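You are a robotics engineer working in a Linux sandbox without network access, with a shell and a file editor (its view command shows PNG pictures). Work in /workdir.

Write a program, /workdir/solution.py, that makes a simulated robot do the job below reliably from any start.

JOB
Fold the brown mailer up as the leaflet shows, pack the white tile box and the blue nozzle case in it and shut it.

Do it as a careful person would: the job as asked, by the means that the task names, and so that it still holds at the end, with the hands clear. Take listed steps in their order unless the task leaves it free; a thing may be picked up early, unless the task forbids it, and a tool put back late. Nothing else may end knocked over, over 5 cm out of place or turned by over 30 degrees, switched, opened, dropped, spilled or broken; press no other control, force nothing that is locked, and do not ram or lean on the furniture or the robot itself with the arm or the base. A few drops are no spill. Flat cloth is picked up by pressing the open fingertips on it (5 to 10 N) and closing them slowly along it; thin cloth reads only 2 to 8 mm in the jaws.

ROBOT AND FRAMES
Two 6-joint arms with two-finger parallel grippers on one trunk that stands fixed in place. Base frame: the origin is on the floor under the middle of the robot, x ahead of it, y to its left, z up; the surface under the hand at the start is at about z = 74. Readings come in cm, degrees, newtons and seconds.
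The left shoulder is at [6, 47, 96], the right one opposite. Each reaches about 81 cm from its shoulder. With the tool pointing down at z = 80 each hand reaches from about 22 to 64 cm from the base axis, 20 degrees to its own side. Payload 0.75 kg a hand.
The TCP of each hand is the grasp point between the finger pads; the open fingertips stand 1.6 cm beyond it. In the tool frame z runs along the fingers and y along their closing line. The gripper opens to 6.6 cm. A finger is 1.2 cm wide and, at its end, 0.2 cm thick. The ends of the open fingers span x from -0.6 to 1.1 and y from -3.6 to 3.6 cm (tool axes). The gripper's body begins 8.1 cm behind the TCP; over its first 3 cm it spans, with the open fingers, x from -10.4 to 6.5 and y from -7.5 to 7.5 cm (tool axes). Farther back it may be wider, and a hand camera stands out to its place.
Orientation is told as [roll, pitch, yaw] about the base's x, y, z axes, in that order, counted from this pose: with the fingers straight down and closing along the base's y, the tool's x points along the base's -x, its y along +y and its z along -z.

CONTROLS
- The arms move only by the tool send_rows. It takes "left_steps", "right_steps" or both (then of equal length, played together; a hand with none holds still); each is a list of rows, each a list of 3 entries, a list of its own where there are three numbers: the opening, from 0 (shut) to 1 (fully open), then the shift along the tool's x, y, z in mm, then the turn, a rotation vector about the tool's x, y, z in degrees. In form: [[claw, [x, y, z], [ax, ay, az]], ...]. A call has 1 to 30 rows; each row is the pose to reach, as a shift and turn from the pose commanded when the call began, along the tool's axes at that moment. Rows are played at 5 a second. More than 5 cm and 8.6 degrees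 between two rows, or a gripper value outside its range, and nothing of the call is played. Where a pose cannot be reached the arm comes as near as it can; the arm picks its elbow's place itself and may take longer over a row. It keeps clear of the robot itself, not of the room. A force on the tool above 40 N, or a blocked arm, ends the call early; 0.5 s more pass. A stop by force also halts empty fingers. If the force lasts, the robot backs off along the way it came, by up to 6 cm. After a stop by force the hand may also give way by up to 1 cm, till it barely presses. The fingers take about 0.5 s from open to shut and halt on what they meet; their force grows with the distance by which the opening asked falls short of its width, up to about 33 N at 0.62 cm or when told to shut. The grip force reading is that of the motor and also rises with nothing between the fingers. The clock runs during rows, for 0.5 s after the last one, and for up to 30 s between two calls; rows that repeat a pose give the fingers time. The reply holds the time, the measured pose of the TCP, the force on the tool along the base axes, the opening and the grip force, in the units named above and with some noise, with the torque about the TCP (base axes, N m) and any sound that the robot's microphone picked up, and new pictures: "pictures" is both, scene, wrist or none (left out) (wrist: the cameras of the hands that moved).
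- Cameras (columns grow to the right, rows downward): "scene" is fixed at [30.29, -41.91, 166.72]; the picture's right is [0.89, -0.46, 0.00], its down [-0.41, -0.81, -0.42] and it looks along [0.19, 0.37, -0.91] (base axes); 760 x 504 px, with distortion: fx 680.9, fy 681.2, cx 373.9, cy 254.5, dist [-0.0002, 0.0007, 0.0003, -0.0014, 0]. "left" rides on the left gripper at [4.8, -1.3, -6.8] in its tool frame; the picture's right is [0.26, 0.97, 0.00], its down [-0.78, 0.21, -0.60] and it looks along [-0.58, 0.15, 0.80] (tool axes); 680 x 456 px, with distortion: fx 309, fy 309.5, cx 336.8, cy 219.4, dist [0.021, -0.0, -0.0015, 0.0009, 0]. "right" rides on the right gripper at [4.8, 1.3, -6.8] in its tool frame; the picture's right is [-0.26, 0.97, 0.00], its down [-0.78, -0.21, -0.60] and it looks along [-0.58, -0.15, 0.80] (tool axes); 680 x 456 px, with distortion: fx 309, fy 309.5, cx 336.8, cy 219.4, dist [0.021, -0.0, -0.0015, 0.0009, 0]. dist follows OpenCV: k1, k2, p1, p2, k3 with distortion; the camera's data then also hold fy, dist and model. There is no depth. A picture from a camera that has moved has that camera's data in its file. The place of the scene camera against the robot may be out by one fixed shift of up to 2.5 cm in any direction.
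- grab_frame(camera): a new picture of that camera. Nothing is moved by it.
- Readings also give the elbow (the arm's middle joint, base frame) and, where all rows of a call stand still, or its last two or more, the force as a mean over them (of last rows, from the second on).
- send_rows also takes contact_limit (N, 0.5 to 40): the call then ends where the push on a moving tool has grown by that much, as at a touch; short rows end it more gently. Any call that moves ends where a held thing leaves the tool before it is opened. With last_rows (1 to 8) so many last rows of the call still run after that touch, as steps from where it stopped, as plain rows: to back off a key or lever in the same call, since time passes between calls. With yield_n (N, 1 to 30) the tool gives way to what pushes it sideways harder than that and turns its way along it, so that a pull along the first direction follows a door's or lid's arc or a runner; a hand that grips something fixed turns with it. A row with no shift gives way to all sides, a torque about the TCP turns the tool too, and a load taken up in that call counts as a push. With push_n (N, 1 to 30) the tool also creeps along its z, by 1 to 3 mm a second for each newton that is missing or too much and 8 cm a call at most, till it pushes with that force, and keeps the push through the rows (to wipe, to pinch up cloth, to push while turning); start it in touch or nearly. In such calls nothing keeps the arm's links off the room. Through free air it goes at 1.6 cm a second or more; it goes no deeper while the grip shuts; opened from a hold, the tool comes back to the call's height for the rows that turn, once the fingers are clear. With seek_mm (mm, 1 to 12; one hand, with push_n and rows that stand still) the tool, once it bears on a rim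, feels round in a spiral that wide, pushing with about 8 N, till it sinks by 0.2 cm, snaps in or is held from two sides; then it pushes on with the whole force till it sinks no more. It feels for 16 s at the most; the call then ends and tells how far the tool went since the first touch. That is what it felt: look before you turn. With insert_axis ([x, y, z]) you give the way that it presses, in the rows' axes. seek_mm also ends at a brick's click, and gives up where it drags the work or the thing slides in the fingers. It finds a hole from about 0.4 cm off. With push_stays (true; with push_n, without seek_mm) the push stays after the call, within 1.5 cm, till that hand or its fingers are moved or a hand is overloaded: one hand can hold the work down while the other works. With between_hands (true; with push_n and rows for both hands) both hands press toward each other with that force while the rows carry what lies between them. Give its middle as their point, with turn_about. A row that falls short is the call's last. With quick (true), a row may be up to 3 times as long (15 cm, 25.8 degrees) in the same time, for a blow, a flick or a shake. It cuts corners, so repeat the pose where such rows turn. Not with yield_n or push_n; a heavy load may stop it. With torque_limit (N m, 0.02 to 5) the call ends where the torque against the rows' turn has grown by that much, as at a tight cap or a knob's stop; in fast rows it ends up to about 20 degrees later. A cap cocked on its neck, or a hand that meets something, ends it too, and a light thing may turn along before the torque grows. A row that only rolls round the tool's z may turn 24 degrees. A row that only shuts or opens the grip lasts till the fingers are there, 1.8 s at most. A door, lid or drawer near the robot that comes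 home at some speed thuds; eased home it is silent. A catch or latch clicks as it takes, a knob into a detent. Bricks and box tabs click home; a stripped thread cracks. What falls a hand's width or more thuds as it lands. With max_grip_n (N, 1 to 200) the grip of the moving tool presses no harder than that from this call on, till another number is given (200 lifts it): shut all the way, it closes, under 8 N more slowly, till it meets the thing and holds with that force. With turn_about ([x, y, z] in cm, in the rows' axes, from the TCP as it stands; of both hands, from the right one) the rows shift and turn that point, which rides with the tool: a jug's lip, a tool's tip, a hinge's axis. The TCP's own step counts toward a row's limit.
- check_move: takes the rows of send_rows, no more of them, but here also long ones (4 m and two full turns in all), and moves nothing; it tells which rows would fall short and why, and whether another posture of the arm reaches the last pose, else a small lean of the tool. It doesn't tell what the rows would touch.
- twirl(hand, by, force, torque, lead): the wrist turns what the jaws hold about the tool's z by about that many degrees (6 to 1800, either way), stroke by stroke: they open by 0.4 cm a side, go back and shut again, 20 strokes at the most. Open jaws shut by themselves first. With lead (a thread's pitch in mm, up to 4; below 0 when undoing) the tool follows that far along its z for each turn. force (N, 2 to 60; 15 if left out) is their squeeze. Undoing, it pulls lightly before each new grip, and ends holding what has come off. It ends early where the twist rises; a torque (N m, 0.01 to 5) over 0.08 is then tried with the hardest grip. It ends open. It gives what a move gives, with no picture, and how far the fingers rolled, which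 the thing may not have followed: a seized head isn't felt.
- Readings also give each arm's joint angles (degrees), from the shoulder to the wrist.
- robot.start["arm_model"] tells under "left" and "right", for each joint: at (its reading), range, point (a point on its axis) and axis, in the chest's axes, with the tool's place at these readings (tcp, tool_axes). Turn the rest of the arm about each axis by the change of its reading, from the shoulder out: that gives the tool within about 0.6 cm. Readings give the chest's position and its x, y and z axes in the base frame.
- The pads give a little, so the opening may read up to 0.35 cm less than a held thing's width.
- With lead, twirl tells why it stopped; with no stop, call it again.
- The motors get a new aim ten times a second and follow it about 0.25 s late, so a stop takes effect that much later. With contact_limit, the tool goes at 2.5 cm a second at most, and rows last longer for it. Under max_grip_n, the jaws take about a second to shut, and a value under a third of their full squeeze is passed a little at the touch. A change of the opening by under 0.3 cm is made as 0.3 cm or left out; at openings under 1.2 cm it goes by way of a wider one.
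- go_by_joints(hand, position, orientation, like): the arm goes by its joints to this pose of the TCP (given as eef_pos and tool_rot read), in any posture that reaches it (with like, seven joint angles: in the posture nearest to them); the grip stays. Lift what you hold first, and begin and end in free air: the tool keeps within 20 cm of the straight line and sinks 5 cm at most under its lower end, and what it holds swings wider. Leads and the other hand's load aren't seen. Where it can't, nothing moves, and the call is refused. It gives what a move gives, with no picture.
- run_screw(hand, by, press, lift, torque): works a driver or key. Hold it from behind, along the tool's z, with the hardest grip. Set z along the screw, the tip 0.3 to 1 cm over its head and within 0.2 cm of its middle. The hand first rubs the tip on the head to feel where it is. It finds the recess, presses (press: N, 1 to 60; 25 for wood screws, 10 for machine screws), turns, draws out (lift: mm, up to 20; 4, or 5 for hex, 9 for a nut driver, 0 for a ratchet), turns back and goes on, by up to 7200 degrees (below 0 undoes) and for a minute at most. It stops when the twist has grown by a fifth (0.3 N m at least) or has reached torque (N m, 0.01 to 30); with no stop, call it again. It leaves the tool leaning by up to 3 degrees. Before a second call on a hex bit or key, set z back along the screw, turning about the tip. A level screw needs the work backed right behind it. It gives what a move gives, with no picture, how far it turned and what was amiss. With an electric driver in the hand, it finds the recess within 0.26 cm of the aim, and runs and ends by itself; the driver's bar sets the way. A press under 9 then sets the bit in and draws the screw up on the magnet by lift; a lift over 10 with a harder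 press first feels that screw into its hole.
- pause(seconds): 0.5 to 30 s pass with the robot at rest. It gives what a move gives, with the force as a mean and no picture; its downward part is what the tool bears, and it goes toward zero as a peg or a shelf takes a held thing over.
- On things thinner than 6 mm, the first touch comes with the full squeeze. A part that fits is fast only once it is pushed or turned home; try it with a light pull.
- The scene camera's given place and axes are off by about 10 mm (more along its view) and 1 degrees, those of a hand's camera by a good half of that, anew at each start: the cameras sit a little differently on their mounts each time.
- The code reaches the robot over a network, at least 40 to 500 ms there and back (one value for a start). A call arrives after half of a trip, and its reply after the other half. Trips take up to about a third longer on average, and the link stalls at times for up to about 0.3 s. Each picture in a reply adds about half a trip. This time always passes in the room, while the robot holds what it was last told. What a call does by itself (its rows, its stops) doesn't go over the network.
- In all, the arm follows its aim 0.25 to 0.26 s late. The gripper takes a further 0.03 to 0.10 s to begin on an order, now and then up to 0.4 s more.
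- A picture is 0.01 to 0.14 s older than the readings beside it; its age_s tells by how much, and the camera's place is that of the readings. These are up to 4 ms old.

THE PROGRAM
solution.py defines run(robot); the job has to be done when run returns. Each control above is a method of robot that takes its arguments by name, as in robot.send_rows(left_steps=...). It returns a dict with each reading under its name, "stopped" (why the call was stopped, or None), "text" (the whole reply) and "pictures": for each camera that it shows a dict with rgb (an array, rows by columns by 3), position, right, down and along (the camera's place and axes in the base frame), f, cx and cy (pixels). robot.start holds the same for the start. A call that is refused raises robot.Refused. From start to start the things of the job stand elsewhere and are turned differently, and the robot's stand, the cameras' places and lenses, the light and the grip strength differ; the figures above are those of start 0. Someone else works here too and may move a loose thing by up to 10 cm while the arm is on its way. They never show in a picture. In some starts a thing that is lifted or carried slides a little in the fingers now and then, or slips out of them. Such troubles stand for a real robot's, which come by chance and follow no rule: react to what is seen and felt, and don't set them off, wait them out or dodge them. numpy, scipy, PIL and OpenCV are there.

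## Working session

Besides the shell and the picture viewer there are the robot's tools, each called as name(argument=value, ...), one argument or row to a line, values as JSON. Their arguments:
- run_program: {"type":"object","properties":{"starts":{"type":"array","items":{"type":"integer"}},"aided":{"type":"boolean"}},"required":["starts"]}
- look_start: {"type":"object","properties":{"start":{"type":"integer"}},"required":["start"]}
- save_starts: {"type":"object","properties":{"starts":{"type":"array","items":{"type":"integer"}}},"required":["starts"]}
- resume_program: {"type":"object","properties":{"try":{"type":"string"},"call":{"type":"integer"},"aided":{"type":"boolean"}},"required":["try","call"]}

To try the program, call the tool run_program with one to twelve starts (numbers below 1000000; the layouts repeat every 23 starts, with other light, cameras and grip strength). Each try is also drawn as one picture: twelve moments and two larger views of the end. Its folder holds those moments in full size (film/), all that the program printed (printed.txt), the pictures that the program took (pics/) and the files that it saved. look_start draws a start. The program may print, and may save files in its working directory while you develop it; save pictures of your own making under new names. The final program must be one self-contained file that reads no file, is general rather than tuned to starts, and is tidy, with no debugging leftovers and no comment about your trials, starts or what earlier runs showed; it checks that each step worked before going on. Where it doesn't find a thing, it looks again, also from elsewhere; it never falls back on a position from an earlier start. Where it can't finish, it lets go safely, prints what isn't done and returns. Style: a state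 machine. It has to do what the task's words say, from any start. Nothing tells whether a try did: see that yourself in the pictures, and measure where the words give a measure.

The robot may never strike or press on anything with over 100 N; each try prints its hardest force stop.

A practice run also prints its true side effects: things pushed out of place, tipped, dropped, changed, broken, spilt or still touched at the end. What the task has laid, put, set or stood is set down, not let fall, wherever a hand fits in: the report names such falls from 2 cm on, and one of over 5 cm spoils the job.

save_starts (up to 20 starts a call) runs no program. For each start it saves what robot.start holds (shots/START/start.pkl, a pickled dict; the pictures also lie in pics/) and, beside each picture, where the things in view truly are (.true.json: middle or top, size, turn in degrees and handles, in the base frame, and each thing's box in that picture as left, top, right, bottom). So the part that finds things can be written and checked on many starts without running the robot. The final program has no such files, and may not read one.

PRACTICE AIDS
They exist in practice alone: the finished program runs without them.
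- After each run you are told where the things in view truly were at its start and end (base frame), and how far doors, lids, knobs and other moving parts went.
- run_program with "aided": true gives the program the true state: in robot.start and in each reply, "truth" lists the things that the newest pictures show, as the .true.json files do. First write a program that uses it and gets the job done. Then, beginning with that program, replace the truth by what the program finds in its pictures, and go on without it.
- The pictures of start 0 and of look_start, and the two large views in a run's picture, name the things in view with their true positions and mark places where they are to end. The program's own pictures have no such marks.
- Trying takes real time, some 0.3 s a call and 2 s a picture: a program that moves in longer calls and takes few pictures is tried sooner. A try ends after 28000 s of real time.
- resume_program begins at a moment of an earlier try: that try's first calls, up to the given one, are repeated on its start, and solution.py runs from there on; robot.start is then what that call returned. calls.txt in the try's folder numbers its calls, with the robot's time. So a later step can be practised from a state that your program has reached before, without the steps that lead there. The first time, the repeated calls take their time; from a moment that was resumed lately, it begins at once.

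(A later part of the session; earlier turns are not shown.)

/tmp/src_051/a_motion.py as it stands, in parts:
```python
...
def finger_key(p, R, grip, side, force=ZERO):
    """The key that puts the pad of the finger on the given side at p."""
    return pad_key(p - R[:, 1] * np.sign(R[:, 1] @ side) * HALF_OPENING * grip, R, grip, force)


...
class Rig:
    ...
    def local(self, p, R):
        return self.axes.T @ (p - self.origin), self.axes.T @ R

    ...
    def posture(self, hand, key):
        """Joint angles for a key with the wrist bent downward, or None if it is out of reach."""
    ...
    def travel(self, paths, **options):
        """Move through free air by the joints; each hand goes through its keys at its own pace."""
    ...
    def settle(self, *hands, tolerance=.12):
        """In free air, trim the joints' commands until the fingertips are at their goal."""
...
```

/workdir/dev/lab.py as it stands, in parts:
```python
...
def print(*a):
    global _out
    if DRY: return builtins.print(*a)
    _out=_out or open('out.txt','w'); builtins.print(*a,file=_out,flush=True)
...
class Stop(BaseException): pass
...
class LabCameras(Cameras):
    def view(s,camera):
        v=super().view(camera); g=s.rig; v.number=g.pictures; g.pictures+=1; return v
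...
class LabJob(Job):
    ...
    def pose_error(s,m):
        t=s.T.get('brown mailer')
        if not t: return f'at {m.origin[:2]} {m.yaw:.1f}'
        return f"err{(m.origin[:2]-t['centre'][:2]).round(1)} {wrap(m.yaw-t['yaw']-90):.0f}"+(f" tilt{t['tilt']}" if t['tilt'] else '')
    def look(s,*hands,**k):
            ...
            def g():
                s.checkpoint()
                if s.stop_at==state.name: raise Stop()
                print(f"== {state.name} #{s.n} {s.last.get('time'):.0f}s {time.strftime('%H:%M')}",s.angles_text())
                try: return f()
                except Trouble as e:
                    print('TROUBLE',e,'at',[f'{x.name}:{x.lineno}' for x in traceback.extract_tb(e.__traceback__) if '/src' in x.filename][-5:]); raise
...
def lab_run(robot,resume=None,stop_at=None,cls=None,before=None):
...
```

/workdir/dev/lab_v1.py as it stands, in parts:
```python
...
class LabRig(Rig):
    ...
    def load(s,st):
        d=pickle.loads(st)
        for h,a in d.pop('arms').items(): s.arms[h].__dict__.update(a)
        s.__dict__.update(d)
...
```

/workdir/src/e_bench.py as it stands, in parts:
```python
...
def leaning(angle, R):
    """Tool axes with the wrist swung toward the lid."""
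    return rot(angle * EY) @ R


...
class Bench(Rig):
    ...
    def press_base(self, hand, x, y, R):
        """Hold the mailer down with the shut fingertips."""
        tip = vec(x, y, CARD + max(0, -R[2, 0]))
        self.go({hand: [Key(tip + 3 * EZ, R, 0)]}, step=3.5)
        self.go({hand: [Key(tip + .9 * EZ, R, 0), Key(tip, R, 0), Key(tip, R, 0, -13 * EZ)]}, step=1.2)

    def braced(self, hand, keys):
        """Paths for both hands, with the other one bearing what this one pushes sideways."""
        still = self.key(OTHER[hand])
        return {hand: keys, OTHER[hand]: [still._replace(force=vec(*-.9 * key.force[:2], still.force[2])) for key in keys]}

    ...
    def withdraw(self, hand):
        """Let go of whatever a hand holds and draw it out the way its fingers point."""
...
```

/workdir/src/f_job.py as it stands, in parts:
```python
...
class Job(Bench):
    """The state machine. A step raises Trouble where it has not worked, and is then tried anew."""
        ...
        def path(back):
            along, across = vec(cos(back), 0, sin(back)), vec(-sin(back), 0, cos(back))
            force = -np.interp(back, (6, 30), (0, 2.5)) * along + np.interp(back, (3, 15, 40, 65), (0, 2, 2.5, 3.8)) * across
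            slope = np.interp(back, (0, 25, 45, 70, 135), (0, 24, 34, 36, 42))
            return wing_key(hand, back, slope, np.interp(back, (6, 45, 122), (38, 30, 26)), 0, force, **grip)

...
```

resume_program(
  try="051_start2",
  call=181,
  aided=true,
)

```text
start 2: the program ran to its end; ended at 370 s after 24 calls; force stops 0; side effects: lab mailer front is still touched; lab mailer left side is still touched; lab mailer left inner is still touched; picture: runs/053_start2/film.png
truly, at the start (base frame, cm): brown mailer middle [35.6, -19.1, 74.1], turned -79.0 degrees; white tile box middle [44.7, 13.2, 74.8], turned -81.0 degrees; brown mailer inside top [36.0, -19.0, 74.3], turned -79.0 degrees; blue nozzle case middle [57.6, -42.1, 74.9], turned -77.0 degrees; brown mailer right inner wall middle [39.2, -36.8, 74.1], turned to -0.0 degrees (shut 90.0, open 0.0); brown mailer right wall top middle [38.6, -33.6, 74.1], turned to -0.0 degrees (shut 90.0, open 0.0); brown mailer right outer wall middle [37.9, -30.3, 74.1], turned to -0.0 degrees (shut 90.0, open 0.0); brown mailer left inner wall middle [32.1, -1.4, 74.1], turned to -0.0 degrees (shut 90.0, open 0.0); brown mailer left wall top middle [32.7, -4.6, 74.1], turned to -0.0 degrees (shut 90.0, open 0.0); brown mailer left outer wall middle [33.4, -7.9, 74.1], turned to -0.0 degrees (shut 90.0, open 0.0); brown mailer left front ear middle [26.3, -10.8, 74.1], turned to -0.0 degrees (shut 90.0, open 0.0); brown mailer right back ear middle [45.0, -27.4, 74.1], turned to 0.0 degrees (shut 90.0, open 0.0); brown mailer right front ear middle [30.2, -30.4, 74.1], turned to -0.0 degrees (shut 90.0, open 0.0); brown mailer left back ear middle [41.1, -7.8, 74.1], turned to 0.0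 degrees (shut 90.0, open 0.0); brown mailer right lid wing middle [52.4, -25.3, 74.1], turned to 0.0 degrees (shut 90.0, open 0.0); brown mailer front wall middle [28.1, -20.6, 74.1], turned to 0.0 degrees (shut 90.0, open 0.0)
truly, at the end (base frame, cm): brown mailer middle [34.6, 0.8, 74.1], turned -92.0 degrees; white tile box middle [50.7, 32.0, 74.8], turned -26.0 degrees; brown mailer inside top [35.0, 0.8, 74.3], turned -92.0 degrees; blue nozzle case middle [57.6, -42.1, 74.9], turned -77.0 degrees; brown mailer left inner wall middle [34.9, 8.5, 77.5], turned to 109.5 degrees (shut 90.0, open 0.0); brown mailer left outer wall middle [34.9, 9.1, 77.2], turned to 90.0 degrees (shut 90.0, open 0.0); brown mailer left wall top middle [34.9, 8.8, 80.4], turned to 70.6 degrees (shut 90.0, open 0.0); brown mailer left front ear middle [32.3, 8.9, 77.0], turned to 89.4 degrees (shut 90.0, open 0.0); brown mailer right front ear middle [31.7, -7.0, 77.0], turned to 91.7 degrees (shut 90.0, open 0.0); brown mailer left back ear middle [39.9, 8.6, 77.7], turned to 89.4 degrees (shut 90.0, open 0.0); brown mailer front wall middle [30.0, 1.0, 77.2], turned to 90.1 degrees (shut 90.0, open 0.0); brown mailer right outer wall middle [34.2, -10.6, 74.2], turned to 0.8 degrees (shut 90.0, open 0.0); brown mailer back wall middle [41.3, 0.6, 76.5], turned to 49.2 degrees (shut 90.0, open 0.0); brown mailer right back ear middle [39.5, -8.4, 77.5], turned to 59.2 degrees (shut 90.0, open 0.0); brown mailer right wall top middle [34.1, -14.0, 74.2], turned to 1.1 degrees (shut 90.0, open 0.0); brown mailer left lid wing middle [47.7, 9.7, 80.4], turned to 16.9 degrees (shut 90.0, open 0.0)
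truly, parts that move: brown mailer right inner wall turns from 90 (shut) to 0 (open) degrees: -0 at the start, -0 to 0.2 on the way, 0.2 at the end; brown mailer right wall top turns from 90 (shut) to 0 (open) degrees: -0 at the start, -0 to 3.8 on the way, 1.1 at the end; brown mailer right outer wall turns from 90 (shut) to 0 (open) degrees: -0 at the start, -0 to 8.7 on the way, 0.8 at the end; brown mailer left inner wall turns from 90 (shut) to 0 (open) degrees: -0 at the start, -0 to 110.7 on the way, 109.5 at the end; brown mailer left wall top turns from 90 (shut) to 0 (open) degrees: -0 at the start, -0 to 70.6 on the way, 70.6 at the end; brown mailer left outer wall turns from 90 (shut) to 0 (open) degrees: -0 at the start, -0 to 90.6 on the way, 90 at the end; brown mailer left front ear turns from 90 (shut) to 0 (open) degrees: -0 at the start, -0 to 172 on the way, 89.4 at the end; brown mailer right back ear turns from 90 (shut) to 0 (open) degrees: 0 at the start, 0 to 118.2 on the way, 59.2 at the end
```

```bash
cd /workdir; cut -c1-260 runs/052_start0/out.txt; echo; cut -c1-260 runs/053_start2/out.txt
```

```text
LOOK #91 p0   err[-0.4 -0. ] -0 mis[0]  (0.2s)
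 #97 155s   pushed |r[-7.3 -5.1  0.7] d[0.1 0.1 0.1] F[-18 -11  11] w6.62 |err[-0.4 -0. ] -0 
 #98 158s tw0 ln10 el70 F7 st0.15 |r[-6.6 -5.5  1.4] d[ 0.8 -0.3 -0.3] F[ -6   4 -11] w6.59 |err[-0.8 -0. ] -3 F=6
  !! 105 ["right hand out of reach, approached as far as the arm can: row 3 (row 3: the arm would meet the robot's body; short by 0.4 cm and 0.0 degrees)"]
T a move was cut short (out of reach)
 #114 182s   pushed |r[-7.4 -4.4  0.7] d[0.1 0.  0.1] F[-22 -13  11] w6.62 |err[-0.6 -0.3] 0 
 #115 185s tw14 ln10 el70 F7 st0.15 |r[-5.9 -5.5  1.2] d[ 1.5 -1.  -0.5] F[ -6   1 -11] w6.59 |err[-1.5 -0.2] -5 
 #120 193s   pushed |r[-7.3 -5.2  0.7] d[0.2 0.1 0.2] F[-18  -7  12] w6.62 |err[-0.5  0. ] -1 
 #121 196s tw0 ln10 el82 F7 st0.15 |r[-3.9 -7.1  2.3] d[ 3.5 -1.9  0.6] F[ 2  2 -8] w6.59 |err[-1.2  0.3] -8 
 #127 205s   pushed |r[-7.4 -5.9  0.8] d[0.2 0.1 0.3] F[-11  -5   7] w6.59 |err[-0.4 -0. ] -1 
 #128 207s tw-14 ln10 el70 F4 st0.15 |r[-6.  -6.9  2.4] d[ 1.6 -0.9  0.6] F[ 4  1 -8] w6.59 |err[-0.4 -0. ] -1 
 #133 215s   pushed |r[-7.3 -5.2  0.7] d[ 0.1 -0.   0.1] F[-18  -6  15] w6.62 |err[-0.4 -0.1] -0 
 #134 217s tw0 ln10 el70 F7 st0.35 |r[-4.7 -7.   2.3] d[ 2.7 -1.8  0.5] F[-1  0 -8] w6.59 |err[-0.8  0.1] -5 
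== END #136 218.9s FRONT tries {}  cpu 3 rss 127 18:31

== LEFT_SIDE #181 322s 18:55 lFE=91 rBE=59 rFE=92 lBE=62 F=89 B=48 L=-36? lW=17
 #182 325s flatten_ear:423<fold_side:438 |l[-3.4 11.5  8.7] d[0.1 0.2 0.4] F[10 -8 -5] w0.0 |err[ 1. -0.] 0 lFE=91 rBE=59 rFE=92 lBE=62 F=89 B=48 L=-36? lW=17?
 #183 326s flatten_ear:424<fold_side:438 |l[-3.4 11.4  4.2] d[0.1 0.1 0.3] F[1 0 3] w0.0 |err[ 1. -0.] 0 lFE=91 rBE=59 rFE=92 lBE=62 F=89 B=48 L=-36? lW=17?
 #184 330s flatten_ear:426<fold_side:438 |l[-3.3  4.8  4.3] d[-0.4 -0.4  0.4] F[ 5 -2 -1] w0.0 |r[-4.6 -4.9  3.7] d[ 0.2 -0.1 -0.2] F[-3  1 16] w0.2 |err[ 1. -0.] 0 lFE=172 rBE=59 rFE=92 lBE=62 F=90 B=48 L=-36? lW=17?
 #185 332s flatten_ear:427<fold_side:438 |l[-1.2  6.9  8.6] d[0.2 0.3 0.3] F[ 0  0 -7] w0.0 |r[-4.7 -5.   3.7] d[ 0.1 -0.1 -0.2] F[-3 -2 12] w0.2 |err[ 1. -0.] 0 lFE=96 rBE=59 rFE=92 lBE=62 F=89 B=48 L=-36? lW=17
 #186 334s fold_side:443 |l[ 0.2 22.9  7.2] d[-0.2 -0.1  0.2] F[ 9 -2 -8] w0.0 |err[ 1. -0.] 0 lFE=96 rBE=59 rFE=92 lBE=62 F=89 B=48 L=-36? lW=17?
 #187 335s fold_side:444 |l[ 0.3 22.7  0.9] d[-0.2 -0.3  0.2] F[-7  3  5] w0.0 |err[ 1. -0.] 0 lFE=96 rBE=59 rFE=92 lBE=62 F=89 B=48 L=-36? lW=17?
 #188 337s slip_under:367<fold_side:445 |r[-4.7 -5.4  4.4] d[0.2 0.  0.1] F[ 6 10 -7] w0.2 |err[0.8 0.2] 2 tilt9 rO=8 lFE=96 rBE=59 rFE=92 lBE=62 F=88 B=48 L=-36? lW=17?
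 #189 339s slip_under:368<fold_side:445 |l[ 0.6 19.3  1. ] d[0.2 0.1 0.3] F[-6  5  5] w0.0 |err[0.6 0.4] 2 tilt9 rO=9 lFE=96 rBE=59 rFE=92 lBE=62 F=88 B=48 L=-36? lW=17?
 #190 341s slip_under:369<fold_side:445 |r[-5.  -5.2  3.6] d[-0.  -0.4 -0.2] F[5 7 6] w0.2 |err[0.9 0.5] 3 lI=7 lP=7 lO=12 lFE=96 rBE=59 rFE=92 lBE=62 F=87 B=49 L=-36? lW=17?
 #191 344s fold_side:455 |l[ 0.3 17.1  5.6] d[-0.1 -0.1  0.4] F[ 0  2 -8] w0.0 |r[-5.  -5.3  3.6] d[-0.  -0.4 -0.2] F[6 8 7] w0.2 |err[1.  0.5] 2 lI=9 lP=10 lO=29 lFE=96 rBE=59 rFE=92 lBE=62 F=86 B=49 L=-36? lW=17?
 #192 346s fold_side:455 |l[ 0.4 13.3  8.8] d[-0.1  0.1  0.2] F[ 0  2 -9] w0.0 |r[-5.1 -5.3  3.6] d[-0.  -0.5 -0.2] F[6 8 6] w0.2 |err[1.  0.5] 2 lI=6 lP=8 lO=55 lFE=96 rBE=59 rFE=92 lBE=63 F=86 B=49 L=-36? lW=17?
 #193 349s fold_side:455 |l[0.5 7.3 9.6] d[0.  0.1 0.3] F[-8  7  3] w0.0 |r[-4.8 -5.3  3.7] d[-0.  -0.5 -0.2] F[ -8 -11  18] w0.2 |err[1.1 0.5] 2 lI=6 lP=7 lO=90 lFE=96 rBE=59 rFE=92 lBE=90 F=90 B=49 L=-36? lW=17
 #194 351s fold_side:455 |l[0.4 9.3 7.5] d[-0.1  0.1  0.3] F[2 0 4] w5.59 |r[-4.8 -5.3  3.7] d[-0.  -0.5 -0.2] F[ -7 -11  18] w0.2 |err[1.1 0.5] 2 lI=6 lP=8 lO=90 lFE=96 rBE=59 rFE=92 lBE=90 F=90 B=49 L=-36? lW=17
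 #195 352s fold_side:455 |l[0.7 8.1 6.7] d[0.2 0.1 0.5] F[-7  7  4] w5.9 |r[-4.8 -5.3  3.7] d[ 0.  -0.5 -0.2] F[ -6 -10  19] w0.2 |err[1.1 0.5] 2 lI=12 lP=32 lO=91 lFE=96 rBE=59 rFE=92 lBE=90 F=90 B=49 L=-36? lW=17
 #196 354s fold_side:455 |l[0.7 7.2 5.4] d[ 0.2 -0.   0.6] F[-9  9  6] w5.61 |r[-4.8 -5.3  3.7] d[ 0.  -0.5 -0.2] F[ -7 -10  19] w0.2 |err[1.1 0.5] 2 lI=13 lP=69 lO=91 lFE=96 rBE=59 rFE=92 lBE=90 F=90 B=49 L=-36? lW=17
 #197 355s fold_side:455 |l[0.7 6.8 4. ] d[ 0.2 -0.2  0.7] F[-8  7  5] w4.62 |r[-4.8 -5.3  3.7] d[ 0.  -0.5 -0.2] F[-5 -9 19] w0.2 |err[1.1 0.5] 2 lI=53 lP=71 lO=90 lFE=96 rBE=59 rFE=92 lBE=89 F=90 B=49 L=-36? lW=17
 #198 356s fold_side:455 |l[0.6 7.1 3.5] d[ 0.1 -0.4  0.7] F[-8  8  4] w2.71 |r[-4.8 -5.3  3.7] d[ 0.  -0.4 -0.2] F[-5 -8 18] w0.2 |err[1.1 0.5] 1 lI=82 lP=70 lO=89 lFE=96 rBE=59 rFE=92 lBE=89 F=90 B=49 L=-36? lW=17
 #199 359s el88 g0 N25 p0 |l[0.6 7.7 3.4] d[ 0.1 -0.2  0.5] F[-9  9 -1] w0.86 |err[1.1 0.4] 1 lI=110 lP=70 lO=90 lFE=89 rBE=59 rFE=92 lBE=90 F=90 B=49 L=-36? lW=17
 #200 360s el91 g0 N25 p10 |l[0.6 7.7 3.4] d[ 0.1 -0.2  0.5] F[-7  8 14] w0.84 |err[1.1 0.4] 1 lI=110 lP=71 lO=90 lFE=90 rBE=59 rFE=92 lBE=90 F=90 B=49 L=-36? lW=17
 #201 363s el91 g0 N25 p18 |l[0.6 7.7 3.4] d[ 0.2 -0.2  0.5] F[-5  5 24] w0.84 |err[1.1 0.4] 1 lI=110 lP=70 lO=90 lFE=90 rBE=59 rFE=92 lBE=90 F=90 B=49 L=-36? lW=17
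 #202 364s el86 g0 N25 p18 |l[0.6 7.7 3.3] d[ 0.2 -0.2  0.4] F[  7 -13  14] w0.86 |err[1.1 0.4] 1 lI=111 lP=69 lO=90 lFE=89 rBE=59 rFE=92 lBE=89 F=90 B=49 L=-36? lW=17
 #203 366s el95 g0 N25 p18 |l[0.6 7.7 3.2] d[ 0.1 -0.2  0.3] F[-9 11 24] w0.88 |err[1.1 0.4] 1 lI=110 lP=71 lO=90 lFE=90 rBE=59 rFE=92 lBE=90 F=90 B=49 L=-36? lW=17
 #204 368s el91 g0 N12 p18 |l[0.6 7.7 3.2] d[ 0.2 -0.2  0.3] F[  7 -10  12] w0.88 |err[1.1 0.4] 1 lI=110 lP=71 lO=90 lFE=89 rBE=59 rFE=92 lBE=89 F=90 B=49 L=-36? lW=17
 #205 370s el91 g0 N7 p14 |l[0.6 7.7 3.1] d[ 0.1 -0.2  0.2] F[ 1 -4  4] w0.88 |err[1.1 0.4] 1 lI=110 lP=71 lO=90 lFE=89 rBE=59 rFE=92 lBE=89 F=90 B=49 L=-36? lW=17
== END #205 369.7s LEFT_SIDE tries {'LEFT_SIDE': 2} lI=110 lP=71 lO=90 lFE=89 rBE=59 rFE=92 lBE=89 F=90 B=49 L=-36? lW=17 cpu 2 rss 99 18:58
```

View /workdir/runs/052_start0/film.png

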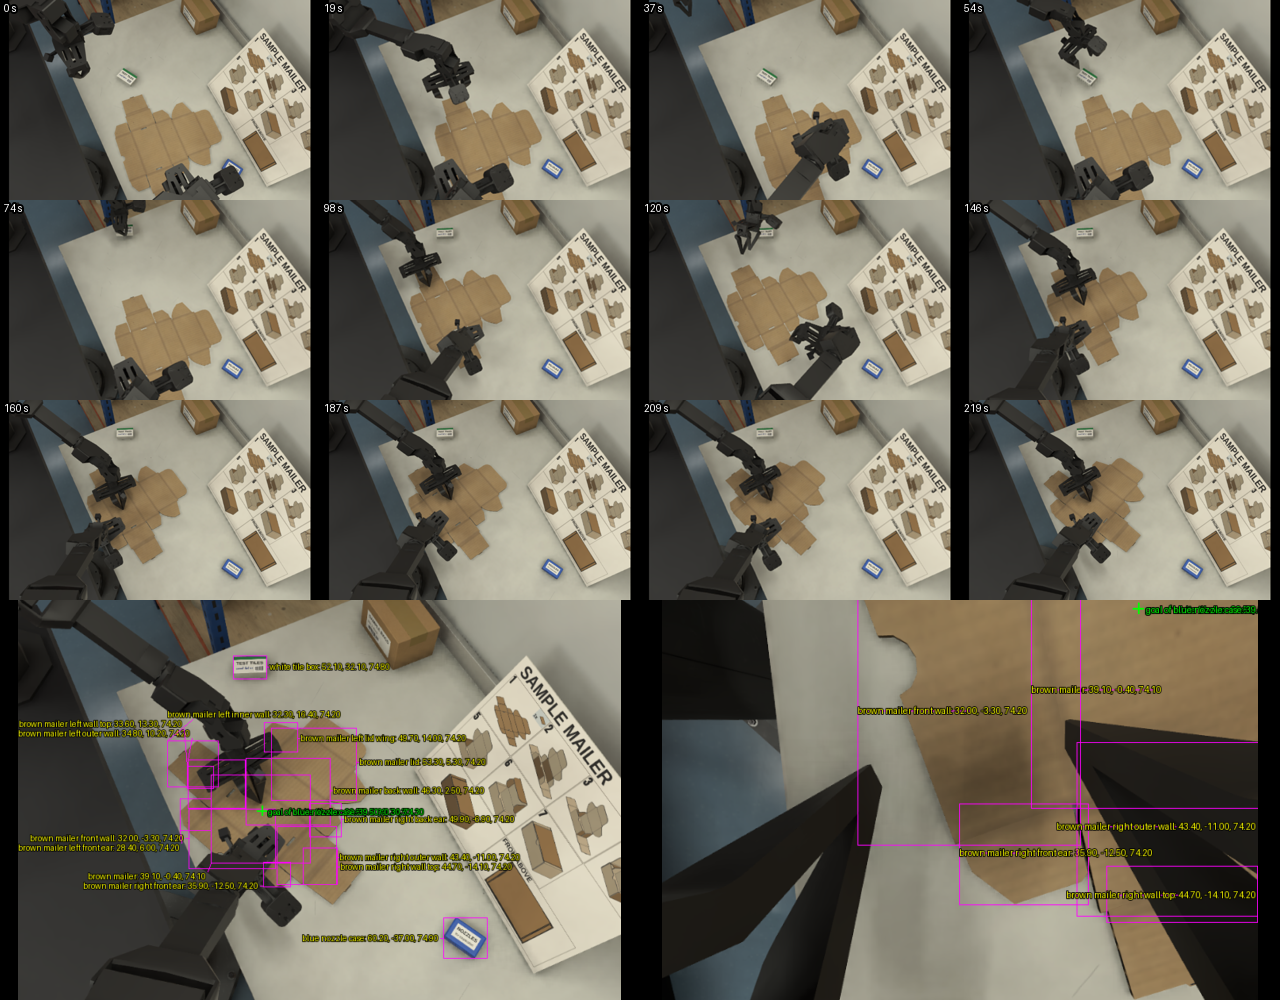

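```bash
cd /workdir; for d in runs/051_*; do echo $d; awk '/^== FRONT/{f=1} /^== (BACK|CENTRE)/{f=0} f' $d/out.txt | grep 'pry:\|LOOK\|TROUBLE' | grep -v 'pry:2[0-9][0-9]<raise_front:XX' | awk '/pry:/{last=$0; if ($0 ~ / F=/ && !s){print substr($0,1,200); s=1}} /LOOK|TROUBLE/{print substr($0,1,120); s=0}' | head -12; done
```

```text
runs/051_start0
LOOK #91 p43 raise_front:246  err[-0.4 -0. ] -0 mis[0]  (0.1s)
LOOK #105 p44 raise_front:256 r err[-0.4 -0. ] -0 mis[0, 0] F=-0/0 (0.2s)
LOOK #116 p46 raise_front:256 r err[-0.3 -0. ] 0 mis[0, 0] F=1/1 (0.2s)
LOOK #128 p48 raise_front:256 r err[-0.4 -0.1] 0 mis[0, 0] F=0/0 (0.3s)
LOOK #136 p50 raise_front:256 r err[-0.4 -0. ] -0 mis[0, 0] F=-0/0 (0.2s)
TROUBLE its edge stays on the table at ['<lambda>:56', 'raise_front:257', 'require:25']
LOOK #144 p52 inspect:124<let_go:100 lr err[-0.3 -0. ] -0 mis[0, 1, 1] F=-0 (0.5s)
LOOK #146 p55 raise_front:246  err[-0.3 -0. ] -0 mis[0] F=-0/0 (0.1s)
LOOK #186 p78 raise_front:246  err[-0.3  0. ] -0 mis[0]  (0.2s)
LOOK #198 p79 raise_front:256 r err[-0.3 -0. ] -0 mis[0, 0] F=0/0 (0.2s)
LOOK #209 p81 raise_front:256 r err[-0.4 -0. ] 0 mis[0, 0] F=1/1 (0.2s)
LOOK #219 p83 raise_front:256 r err[-0.4  0. ] -1 mis[0, 0] F=-0/0 (0.3s)
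runs/051_start1
runs/051_start10
runs/051_start11
LOOK #121 p54 raise_front:246  err[-0.2 -0.1] -0 mis[0]  (0.1s)
 #132 231s pry:294<raise_front:254 |l[0.5 0.8 0.3] d[-0.3  0.3 -0. ] F[10 -1 22] w0.0 |r[-6.4 -5.4  3. ] d[ 0.3 -0.2 -0.4] F[-10   0 -10] w6.59 |err[-0.5  0. ] -4 F=22
LOOK #135 p55 raise_front:256 r err[-0.3 -0.1] -0 mis[0, 0] F=5/5 (0.2s)
 #136 236s pry:281<raise_front:258 |r[-7.9 -5.2  1.4] d[-0.1 -0.2  0. ] F[-4 -5  6] w6.59 |err[-0.3 -0.1] -0 F=5
runs/051_start15
LOOK #133 p58 raise_front:246  err[0.5 0.2] 0 mis[0]  (0.1s)
LOOK #147 p59 raise_front:256 r err[0.5 0.1] -0 mis[0, 0] F=1/1 (0.2s)
TROUBLE a move was cut short (stopped in row 2 (right hand): the force on the tool passed its limit at 40 N (the reading
LOOK #160 p61 inspect:124<let_go:100 lr err[0.6 0.1] -0 mis[0, 1, 1] F=1 (0.6s)
LOOK #162 p64 raise_front:246  err[0.6 0.2] -0 mis[0] F=0/1 (0.3s)
LOOK #175 p65 raise_front:256 r err[0.6 0.1] -0 mis[0, 0] F=1/1 (0.2s)
TROUBLE a move was cut short (stopped in row 6 (right hand): the force on the tool passed its limit at 40 N (the reading
LOOK #186 p67 inspect:124<let_go:100 lr err[0.5 0.1] -0 mis[0, 1, 1] F=1 (0.5s)
LOOK #188 p70 raise_front:246  err[0.5 0.1] -0 mis[0] F=1/1 (0.2s)
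LOOK #202 p71 raise_front:256 r err[0.5 0.1] -0 mis[0, 0] F=1/0 (0.2s)
TROUBLE a move was cut short (stopped in row 4 (right hand): the force on the tool passed its limit at 40 N (the reading
LOOK #215 p73 inspect:124<let_go:100 lr err[0.5 0.1] -0 mis[0, 1, 1] F=0 (0.6s)
runs/051_start2
LOOK #93 p45 raise_front:246  err[1.1 0. ] 1 mis[0]  (0.1s)
 #104 174s pry:294<raise_front:254 |l[0.5 1.  0.3] d[-0.3  0.5  0. ] F[ 4  7 19] w0.0 |r[-6.1 -5.4  3.4] d[ 0.5 -0.2 -0. ] F[-10   1  -9] w6.6 |err[ 0.7 -0.1] -2 F=29
LOOK #107 p46 raise_front:256 r err[1. 0.] 0 mis[0, 0] F=10/10 (0.3s)
 #108 178s pry:281<raise_front:258 |r[-7.5 -4.8  1.4] d[ 0.2 -0.   0. ] F[-4 -6  5] w6.58 |err[1. 0.] 0 F=10
runs/051_start3
LOOK #124 p57 raise_front:246  err[ 0.3 -0.2] -0 mis[0]  (0.2s)
LOOK #138 p58 raise_front:256 r err[ 0.3 -0.2] -1 mis[0, 0] F=3/3 (0.2s)
 #139 211s pry:281<raise_front:254 |r[-7.9 -5.2  1.5] d[0.2 0.  0.1] F[0 0 4] w6.6 |err[ 0.3 -0.2] -1 F=3
LOOK #148 p60 raise_front:256 r err[ 0.3 -0.3] 0 mis[0, 0] F=9/10 (0.2s)
 #149 231s pry:281<raise_front:258 |r[-7.5 -4.9  1.4] d[ 0.3 -0.1 -0. ] F[-5 -7  3] w6.6 |err[ 0.3 -0.3] 0 F=10
runs/051_start4
LOOK #95 p45 raise_front:246  err[-0.  -0.2] -0 mis[0]  (0.1s)
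 #106 166s pry:294<raise_front:254 |l[0.3 0.9 0.3] d[-0.5  0.4 -0. ] F[ 4  6 20] w0.0 |r[-6.3 -5.5  3.1] d[ 0.3 -0.3 -0.3] F[-10  -1  -9] w6.59 |err[-0.2 -0.2] -3 F=27
LOOK #109 p46 raise_front:256 r err[-0.1 -0. ] 0 mis[0, 0] F=8/9 (0.3s)
 #110 169s pry:281<raise_front:258 |r[-7.7 -4.9  1.4] d[ 0.1 -0.   0. ] F[-5 -5  4] w6.59 |err[-0.1 -0. ] 0 F=9
runs/051_start5
LOOK #95 p44 raise_front:246  err[ 0.1 -0.3] -1 mis[0]  (0.1s)
LOOK #109 p45 raise_front:256 r err[ 0.1 -0.3] -1 mis[0, 0] F=0/0 (0.3s)
 #114 174s pry:288<raise_front:254 |r[-7.2 -4.9  0.9] d[ 0.2  0.3 -0.1] F[ -9   6 -11] w6.6 |err[ 0.  -0.3] -1 F=2
LOOK #118 p47 raise_front:256 r err[ 0.1 -0.3] -1 mis[0, 0] F=1/1 (0.3s)
 #123 188s pry:288<raise_front:254 |r[-7.2 -5.   0.9] d[ 0.2  0.3 -0.1] F[ -7   7 -11] w6.6 |err[-0.  -0.3] -1 F=2
LOOK #127 p49 raise_front:256 r err[ 0.1 -0.3] -0 mis[0, 0] F=0/0 (0.2s)
LOOK #137 p51 raise_front:256 r err[ 0.1 -0.3] -0 mis[0, 0] F=1/1 (0.2s)
TROUBLE its edge stays on the table at ['<lambda>:56', 'raise_front:257', 'require:25']
LOOK #145 p53 inspect:124<let_go:100 lr err[ 0.2 -0.3] -0 mis[0, 1, 1] F=1 (0.8s)
LOOK #147 p56 raise_front:246  err[ 0.2 -0.3] -0 mis[0] F=1/1 (0.1s)
LOOK #199 p83 raise_front:246  err[ 0.2 -0.3] -0 mis[0]  (0.1s)
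LOOK #211 p84 raise_front:256 r err[ 0.2 -0.4] -1 mis[0, 0] F=3/3 (0.2s)
runs/051_start7
runs/051_start8
runs/051_start9
LOOK #93 p44 raise_front:246  err[-0.2  0.2] 0 mis[0]  (0.1s)
 #104 191s pry:294<raise_front:254 |l[0.2 0.8 0.2] d[-0.6  0.3 -0. ] F[ 6  5 19] w0.0 |r[-6.3 -5.5  3.1] d[ 0.3 -0.3 -0.3] F[-11  -1  -9] w6.6 |err[-0.3  0.1] -5 F=27
LOOK #107 p45 raise_front:256 r err[-0.3  0.2] 0 mis[0, 0] F=8/9 (0.2s)
 #108 196s pry:281<raise_front:258 |r[-7.6 -4.8  1.5] d[0.2 0.  0.1] F[-4 -6  5] w6.6 |err[-0.3  0.2] 0 F=9
```

```bash
cd /workdir; cat > dev/x1.py <<'EOF'
from lab import *
def pry_trials(g,variants,py=-4.8,pics=True):
    hand,other,s='right','left',-1; g.verbose=False
    pressing=leaning(25,aim(other,0,70,180))
    g.travel({other:[Key(vec(3.6,py,5),pressing,0)],hand:[Key(vec(-7.5,-8,5),leaning(-10,aim(hand,0,70,180)),1)]}); g.look()
    g.press_base(other,3.6,py,pressing)
    def show(tag):
        k=g.arms[hand]; p,R=g.local(*k.tip(k.measured)); f=p+.45*R[:,0]-3.3*R[:,1]*np.sign(R[0,1])
        print(f"#{g.n} {tag:28s} finger{f.round(2)} low{f[2]-.6*abs(R[2,0]):.2f} lean{np.degrees(np.arcsin(R[0,2])):.1f} F{(g.axes.T@g.last[hand+'_contact_force']).round(0)} wall={g.A.get('front')} {g.pose_error(g.mailer)}")
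    for twist,lean,el,push,step,deep in variants:
        R=rot(twist*EZ)@leaning(-lean,aim(hand,0,el,180)); floor=.6*abs(R[2,0])
        def key(gap,rise,f=0): return finger_key(vec(-10.7-gap,py,floor+rise),R,1,-EX,f*EX)
        try:
            print('VARIANT',twist,lean,el,push,step,deep)
            g.go({hand:[key(.8,2),key(.6,.8)]},step=2); g.settle(hand)
            g.go({hand:[key(.5,.4),key(.5,.1),key(.5,-deep)]}); show('down')
            g.go(g.braced(hand,[key(.25,-deep),key(0,-deep)]+[key(0,-deep,push*u) for u in(.25,.5,.75,1)])); show('pushed')
            if pics: print('  pic',g.pictures); g.cameras.view(hand); g.cameras.view(other)
            if step<.12:
                for r in np.arange(.1,1.01,step):
                    g.go(g.braced(hand,[key(0,r,push)])); show(f'rise {r:.2f}')
                    if g.lag(hand)[0]<-1.2: break
            else:
                r=1.05; g.go(g.braced(hand,[key(0,r,push) for r in np.arange(0,1.06,step)])); show('risen')
            g.go(g.braced(hand,[key(0,r),key(.8,r),key(.8,2)])); Job.look(g)
        except Trouble as e: print('T',str(e)[:80]); g.withdraw(hand); g.press_base(other,3.6,py,pressing)
    raise Stop()
EOF
cat > solution.py <<'EOF'
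import sys; sys.path.insert(0,'/workdir/dev')
from x1 import *
def run(robot):
    V=[(0,10,70,7,.1,.05),(0,10,88,7,.1,.05),(0,3,88,7,.1,.05),(0,10,88,7,.35,.05),(0,10,70,7,.35,.05)]
    lab_run(robot,resume=('051_start0',89),before=lambda g:pry_trials(g,V))
EOF
```

```text
(no output)
```

resume_program(
  try="051_start0",
  call=89,
  aided=true,
)

```text
start 0: the program crashed; ended at 141 s after 0 calls; force stops 0; side effects: none; picture: runs/054_start0/film.png
truly, at the start (base frame, cm): brown mailer middle [39.3, -17.6, 74.1], turned -97.0 degrees; white tile box middle [43.8, 12.0, 74.8], turned -64.0 degrees; brown mailer inside top [39.7, -17.6, 74.3], turned -97.0 degrees; blue nozzle case middle [60.2, -37.0, 74.9], turned -65.0 degrees; brown mailer right inner wall middle [37.2, -35.6, 74.1], turned to -0.0 degrees (shut 90.0, open 0.0); brown mailer right wall top middle [37.6, -32.3, 74.1], turned to -0.0 degrees (shut 90.0, open 0.0); brown mailer right outer wall middle [38.0, -28.9, 74.1], turned to -0.0 degrees (shut 90.0, open 0.0); brown mailer right front ear middle [30.6, -26.7, 74.1], turned to -0.0 degrees (shut 90.0, open 0.0); brown mailer right back ear middle [45.6, -28.4, 74.1], turned to 0.0 degrees (shut 90.0, open 0.0); brown mailer right lid wing middle [53.3, -28.7, 74.1], turned to 0.0 degrees (shut 90.0, open 0.0); brown mailer left front ear middle [32.9, -6.8, 74.1], turned to -0.0 degrees (shut 90.0, open 0.0); brown mailer front wall middle [31.6, -16.7, 74.1], turned to 0.0 degrees (shut 90.0, open 0.0); brown mailer back wall middle [46.9, -18.5, 74.1], turned to -0.0 degrees (shut 90.0, open 0.0); brown mailer left inner wall middle [41.3, 0.4, 74.1], turned to -0.0 degrees (shut 90.0, open 0.0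); brown mailer left wall top middle [40.9, -2.9, 74.1], turned to -0.0 degrees (shut 90.0, open 0.0); brown mailer left outer wall middle [40.5, -6.3, 74.1], turned to -0.0 degrees (shut 90.0, open 0.0)
truly, at the end (base frame, cm): brown mailer middle [36.2, 0.0, 74.2], turned -89.0 degrees; white tile box middle [52.1, 32.1, 74.8], turned -25.0 degrees; brown mailer inside top [36.6, 0.0, 74.3], turned -89.0 degrees; blue nozzle case middle [60.2, -37.0, 74.9], turned -65.0 degrees; brown mailer right wall top middle [36.4, -14.8, 74.2], turned to 0.2 degrees (shut 90.0, open 0.0); brown mailer left wall top middle [35.9, 14.8, 74.2], turned to 0.1 degrees (shut 90.0, open 0.0); brown mailer left inner wall middle [35.9, 18.1, 74.2], turned to -0.0 degrees (shut 90.0, open 0.0); brown mailer right inner wall middle [36.5, -18.1, 74.2], turned to -0.0 degrees (shut 90.0, open 0.0); brown mailer right outer wall middle [36.4, -11.4, 74.1], turned to -0.0 degrees (shut 90.0, open 0.0); brown mailer left outer wall middle [36.0, 11.4, 74.2], turned to 0.0 degrees (shut 90.0, open 0.0); brown mailer right back ear middle [43.9, -9.9, 74.2], turned to 0.0 degrees (shut 90.0, open 0.0); brown mailer left back ear middle [43.5, 10.1, 74.2], turned to 0.0 degrees (shut 90.0, open 0.0); brown mailer right front ear middle [28.8, -10.1, 74.2], turned to 0.0 degrees (shut 90.0, open 0.0); brown mailer left front ear middle [28.5, 9.9, 74.2], turned to 0.0 degrees (shut 90.0, open 0.0); brown mailer right lid wing middle [51.5, -9.1, 74.2], turned to 0.0 degrees (shut 90.0, open 0.0); brown mailer left lid wing middle [51.2, 9.7, 74.2], turned to 0.0 degrees (shut 90.0, open 0.0)
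truly, parts that move: brown mailer right inner wall turns from 90 (shut) to 0 (open) degrees: -0 at the start, -0 to -0 on the way, -0 at the end; brown mailer right wall top turns from 90 (shut) to 0 (open) degrees: -0 at the start, -0 to 0.2 on the way, 0.2 at the end; brown mailer right outer wall turns from 90 (shut) to 0 (open) degrees: -0 at the start, -0 to -0 on the way, -0 at the end; brown mailer right front ear turns from 90 (shut) to 0 (open) degrees: -0 at the start, -0 to -0 on the way, 0 at the end; brown mailer right back ear turns from 90 (shut) to 0 (open) degrees: 0 at the start, 0 to 0 on the way, 0 at the end; brown mailer right lid wing turns from 90 (shut) to 0 (open) degrees: 0 at the start, 0 to 0 on the way, 0 at the end; brown mailer left front ear turns from 90 (shut) to 0 (open) degrees: -0 at the start, -0 to -0 on the way, 0 at the end; brown mailer front wall turns from 90 (shut) to 0 (open) degrees: 0 at the start, 0 to 0 on the way, 0 at the end
Traceback (most recent call last):
  File "solution.py", line 5, in run
    lab_run(robot,resume=('051_start0',89),before=lambda g:pry_trials(g,V))
    ~~~~~~~^^^^^^^^^^^^^^^^^^^^^^^^^^^^^^^^^^^^^^^^^^^^^^^^^^^^^^^^^^^^^^^^
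  File "/workdir/dev/lab.py", line 120, in lab_run
    if before: before(g)
               ~~~~~~^^^
  File "solution.py", line 5, in <lambda>
    lab_run(robot,resume=('051_start0',89),before=lambda g:pry_trials(g,V))
                                                           ~~~~~~~~~~^^^^^
  File "/workdir/dev/x1.py", line 5, in pry_trials
    g.travel({other:[Key(vec(3.6,py,5),pressing,0)],hand:[Key(vec(-7.5,-8,5),leaning(-10,aim(hand,0,70,180)),1)]}); g.look()
    ~~~~~~~~^^^^^^^^^^^^^^^^^^^^^^^^^^^^^^^^^^^^^^^^^^^^^^^^^^^^^^^^^^^^^^^^^^^^^^^^^^^^^^^^^^^^^^^^^^^^^^^^^^^^^^
  File "/workdir/src/a_motion.py", line 255, in travel
    require(end is not None, f"a pose is out of the {hand} arm's reach")
    ~~~~~~~^^^^^^^^^^^^^^^^^^^^^^^^^^^^^^^^^^^^^^^^^^^^^^^^^^^^^^^^^^^^^
  File "/workdir/src/a_motion.py", line 25, in require
    raise Trouble(complaint)
lab.Trouble: a pose is out of the left arm's reach
```

```bash
cd /workdir; cut -c1-200 runs/054_start0/out.txt
```

```text
== END #89 139.3s FRONT tries {}  cpu 1 rss 99 19:09
```

```bash
cd /workdir; cat > /tmp/r.py <<'EOF'
import sys; sys.path.insert(0,'/workdir/dev')
import lab; from lab import *
lab.DRY=True
g=pickle.load(open('runs/051_start0/ck_89_FRONT.pkl','rb'))
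for p in ((3.6,-4.8),(3.6,-3),(3.6,-1.5)):
  for el in (45,55,65,75):
    print(p,el,[ (ln,g.posture('left',Key(vec(*p,5),leaning(ln,aim('left',0,el,180)),0)) is not None and g.posture('left',Key(vec(*p,0),leaning(ln,aim('left',0,el,180)),0)) is not None) for ln in (0,10,15,20,25)], [ (az,g.posture('left',Key(vec(*p,5),aim('left',az,el,180),0)) is not None) for az in (10,20,30,40,50)])
print(g.origin)
EOF
python3 /tmp/r.py
```

```text
(3.6, -4.8) 45 [(0, True), (10, True), (15, True), (20, True), (25, True)] [(10, True), (20, True), (30, True), (40, True), (50, False)]
(3.6, -4.8) 55 [(0, True), (10, True), (15, True), (20, True), (25, True)] [(10, True), (20, True), (30, True), (40, True), (50, False)]
(3.6, -4.8) 65 [(0, True), (10, True), (15, True), (20, True), (25, False)] [(10, True), (20, True), (30, True), (40, True), (50, False)]
(3.6, -4.8) 75 [(0, True), (10, True), (15, False), (20, False), (25, False)] [(10, True), (20, True), (30, True), (40, False), (50, False)]
(3.6, -3) 45 [(0, True), (10, True), (15, True), (20, True), (25, True)] [(10, True), (20, True), (30, True), (40, True), (50, False)]
(3.6, -3) 55 [(0, True), (10, True), (15, True), (20, True), (25, True)] [(10, True), (20, True), (30, True), (40, True), (50, False)]
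(3.6, -3) 65 [(0, True), (10, True), (15, True), (20, True), (25, True)] [(10, True), (20, True), (30, True), (40, True), (50, True)]
(3.6, -3) 75 [(0, True), (10, True), (15, True), (20, False), (25, False)] [(10, True), (20, True), (30, True), (40, True), (50, True)]
(3.6, -1.5) 45 [(0, True), (10, True), (15, True), (20, True), (25, True)] [(10, True), (20, True), (30, True), (40, True), (50, True)]
(3.6, -1.5) 55 [(0, True), (10, True), (15, True), (20, True), (25, True)] [(10, True), (20, True), (30, True), (40, True), (50, True)]
(3.6, -1.5) 65 [(0, True), (10, True), (15, True), (20, True), (25, True)] [(10, True), (20, True), (30, True), (40, True), (50, True)]
(3.6, -1.5) 75 [(0, True), (10, True), (15, True), (20, True), (25, False)] [(10, True), (20, True), (30, True), (40, True), (50, True)]
[35.82 -0.02 74.  ]
```

```bash
cd /workdir; sed -i 's/leaning(25,aim(other,0,70,180))/leaning(25,aim(other,0,56,180))/; s/vec(3.6,py,5)/vec(3.6,py+.6,5)/; s/other,3.6,py,/other,3.6,py+.6,/g' dev/x1.py
```

```text
(no output)
```

resume_program(
  try="051_start0",
  call=89,
  aided=true,
)

```text
start 0: the program ran to its end; ended at 231 s after 77 calls; force stops 0; side effects: lab mailer is still touched; picture: runs/055_start0/film.png
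truly, at the start (base frame, cm): brown mailer middle [39.3, -17.6, 74.1], turned -97.0 degrees; white tile box middle [43.8, 12.0, 74.8], turned -64.0 degrees; brown mailer inside top [39.7, -17.6, 74.3], turned -97.0 degrees; blue nozzle case middle [60.2, -37.0, 74.9], turned -65.0 degrees; brown mailer right inner wall middle [37.2, -35.6, 74.1], turned to -0.0 degrees (shut 90.0, open 0.0); brown mailer right wall top middle [37.6, -32.3, 74.1], turned to -0.0 degrees (shut 90.0, open 0.0); brown mailer right outer wall middle [38.0, -28.9, 74.1], turned to -0.0 degrees (shut 90.0, open 0.0); brown mailer right front ear middle [30.6, -26.7, 74.1], turned to -0.0 degrees (shut 90.0, open 0.0); brown mailer right back ear middle [45.6, -28.4, 74.1], turned to 0.0 degrees (shut 90.0, open 0.0); brown mailer right lid wing middle [53.3, -28.7, 74.1], turned to 0.0 degrees (shut 90.0, open 0.0); brown mailer left front ear middle [32.9, -6.8, 74.1], turned to -0.0 degrees (shut 90.0, open 0.0); brown mailer front wall middle [31.6, -16.7, 74.1], turned to 0.0 degrees (shut 90.0, open 0.0); brown mailer back wall middle [46.9, -18.5, 74.1], turned to -0.0 degrees (shut 90.0, open 0.0); brown mailer left inner wall middle [41.3, 0.4, 74.1], turned to -0.0 degrees (shut 90.0, open 0.0); brown mailer left wall top middle [40.9, -2.9, 74.1], turned to -0.0 degrees (shut 90.0, open 0.0); brown mailer left outer wall middle [40.5, -6.3, 74.1], turned to -0.0 degrees (shut 90.0, open 0.0)
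truly, at the end (base frame, cm): brown mailer middle [36.6, 0.1, 74.1], turned -87.0 degrees; white tile box middle [52.1, 32.1, 74.8], turned -25.0 degrees; brown mailer inside top [37.0, 0.1, 74.3], turned -87.0 degrees; blue nozzle case middle [60.2, -37.0, 74.9], turned -65.0 degrees; brown mailer back wall middle [44.3, 0.5, 74.2], turned to 0.1 degrees (shut 90.0, open 0.0); brown mailer right front ear middle [29.6, -10.3, 74.2], turned to 0.0 degrees (shut 90.0, open 0.0); brown mailer front wall middle [28.9, -0.3, 74.2], turned to 0.3 degrees (shut 90.0, open 0.0); brown mailer right back ear middle [44.6, -9.5, 74.2], turned to 0.0 degrees (shut 90.0, open 0.0); brown mailer right outer wall middle [37.2, -11.3, 74.2], turned to 0.1 degrees (shut 90.0, open 0.0); brown mailer lid middle [51.8, 0.8, 74.2], turned to -0.0 degrees (shut 90.0, open 0.0); brown mailer right wall top middle [37.3, -14.7, 74.2], turned to 0.2 degrees (shut 90.0, open 0.0); brown mailer right lid wing middle [52.2, -8.6, 74.2], turned to 0.0 degrees (shut 90.0, open 0.0); brown mailer left back ear middle [43.6, 10.4, 74.2], turned to 0.0 degrees (shut 90.0, open 0.0); brown mailer right inner wall middle [37.5, -18.0, 74.2], turned to -0.0 degrees (shut 90.0, open 0.0); brown mailer left outer wall middle [36.0, 11.5, 74.2], turned to 0.1 degrees (shut 90.0, open 0.0); brown mailer left front ear middle [28.6, 9.7, 74.2], turned to 0.0 degrees (shut 90.0, open 0.0)
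truly, parts that move: brown mailer right inner wall turns from 90 (shut) to 0 (open) degrees: -0 at the start, -0 to -0 on the way, -0 at the end; brown mailer right wall top turns from 90 (shut) to 0 (open) degrees: -0 at the start, -0 to 0.2 on the way, 0.2 at the end; brown mailer right outer wall turns from 90 (shut) to 0 (open) degrees: -0 at the start, -0 to 0.1 on the way, 0.1 at the end; brown mailer right front ear turns from 90 (shut) to 0 (open) degrees: -0 at the start, -0 to -0 on the way, 0 at the end; brown mailer right back ear turns from 90 (shut) to 0 (open) degrees: 0 at the start, 0 to 0 on the way, 0 at the end; brown mailer right lid wing turns from 90 (shut) to 0 (open) degrees: 0 at the start, 0 to 0 on the way, 0 at the end; brown mailer left front ear turns from 90 (shut) to 0 (open) degrees: -0 at the start, -0 to -0 on the way, 0 at the end; brown mailer front wall turns from 90 (shut) to 0 (open) degrees: 0 at the start, 0 to 7.3 on the way, 0.3 at the end
```

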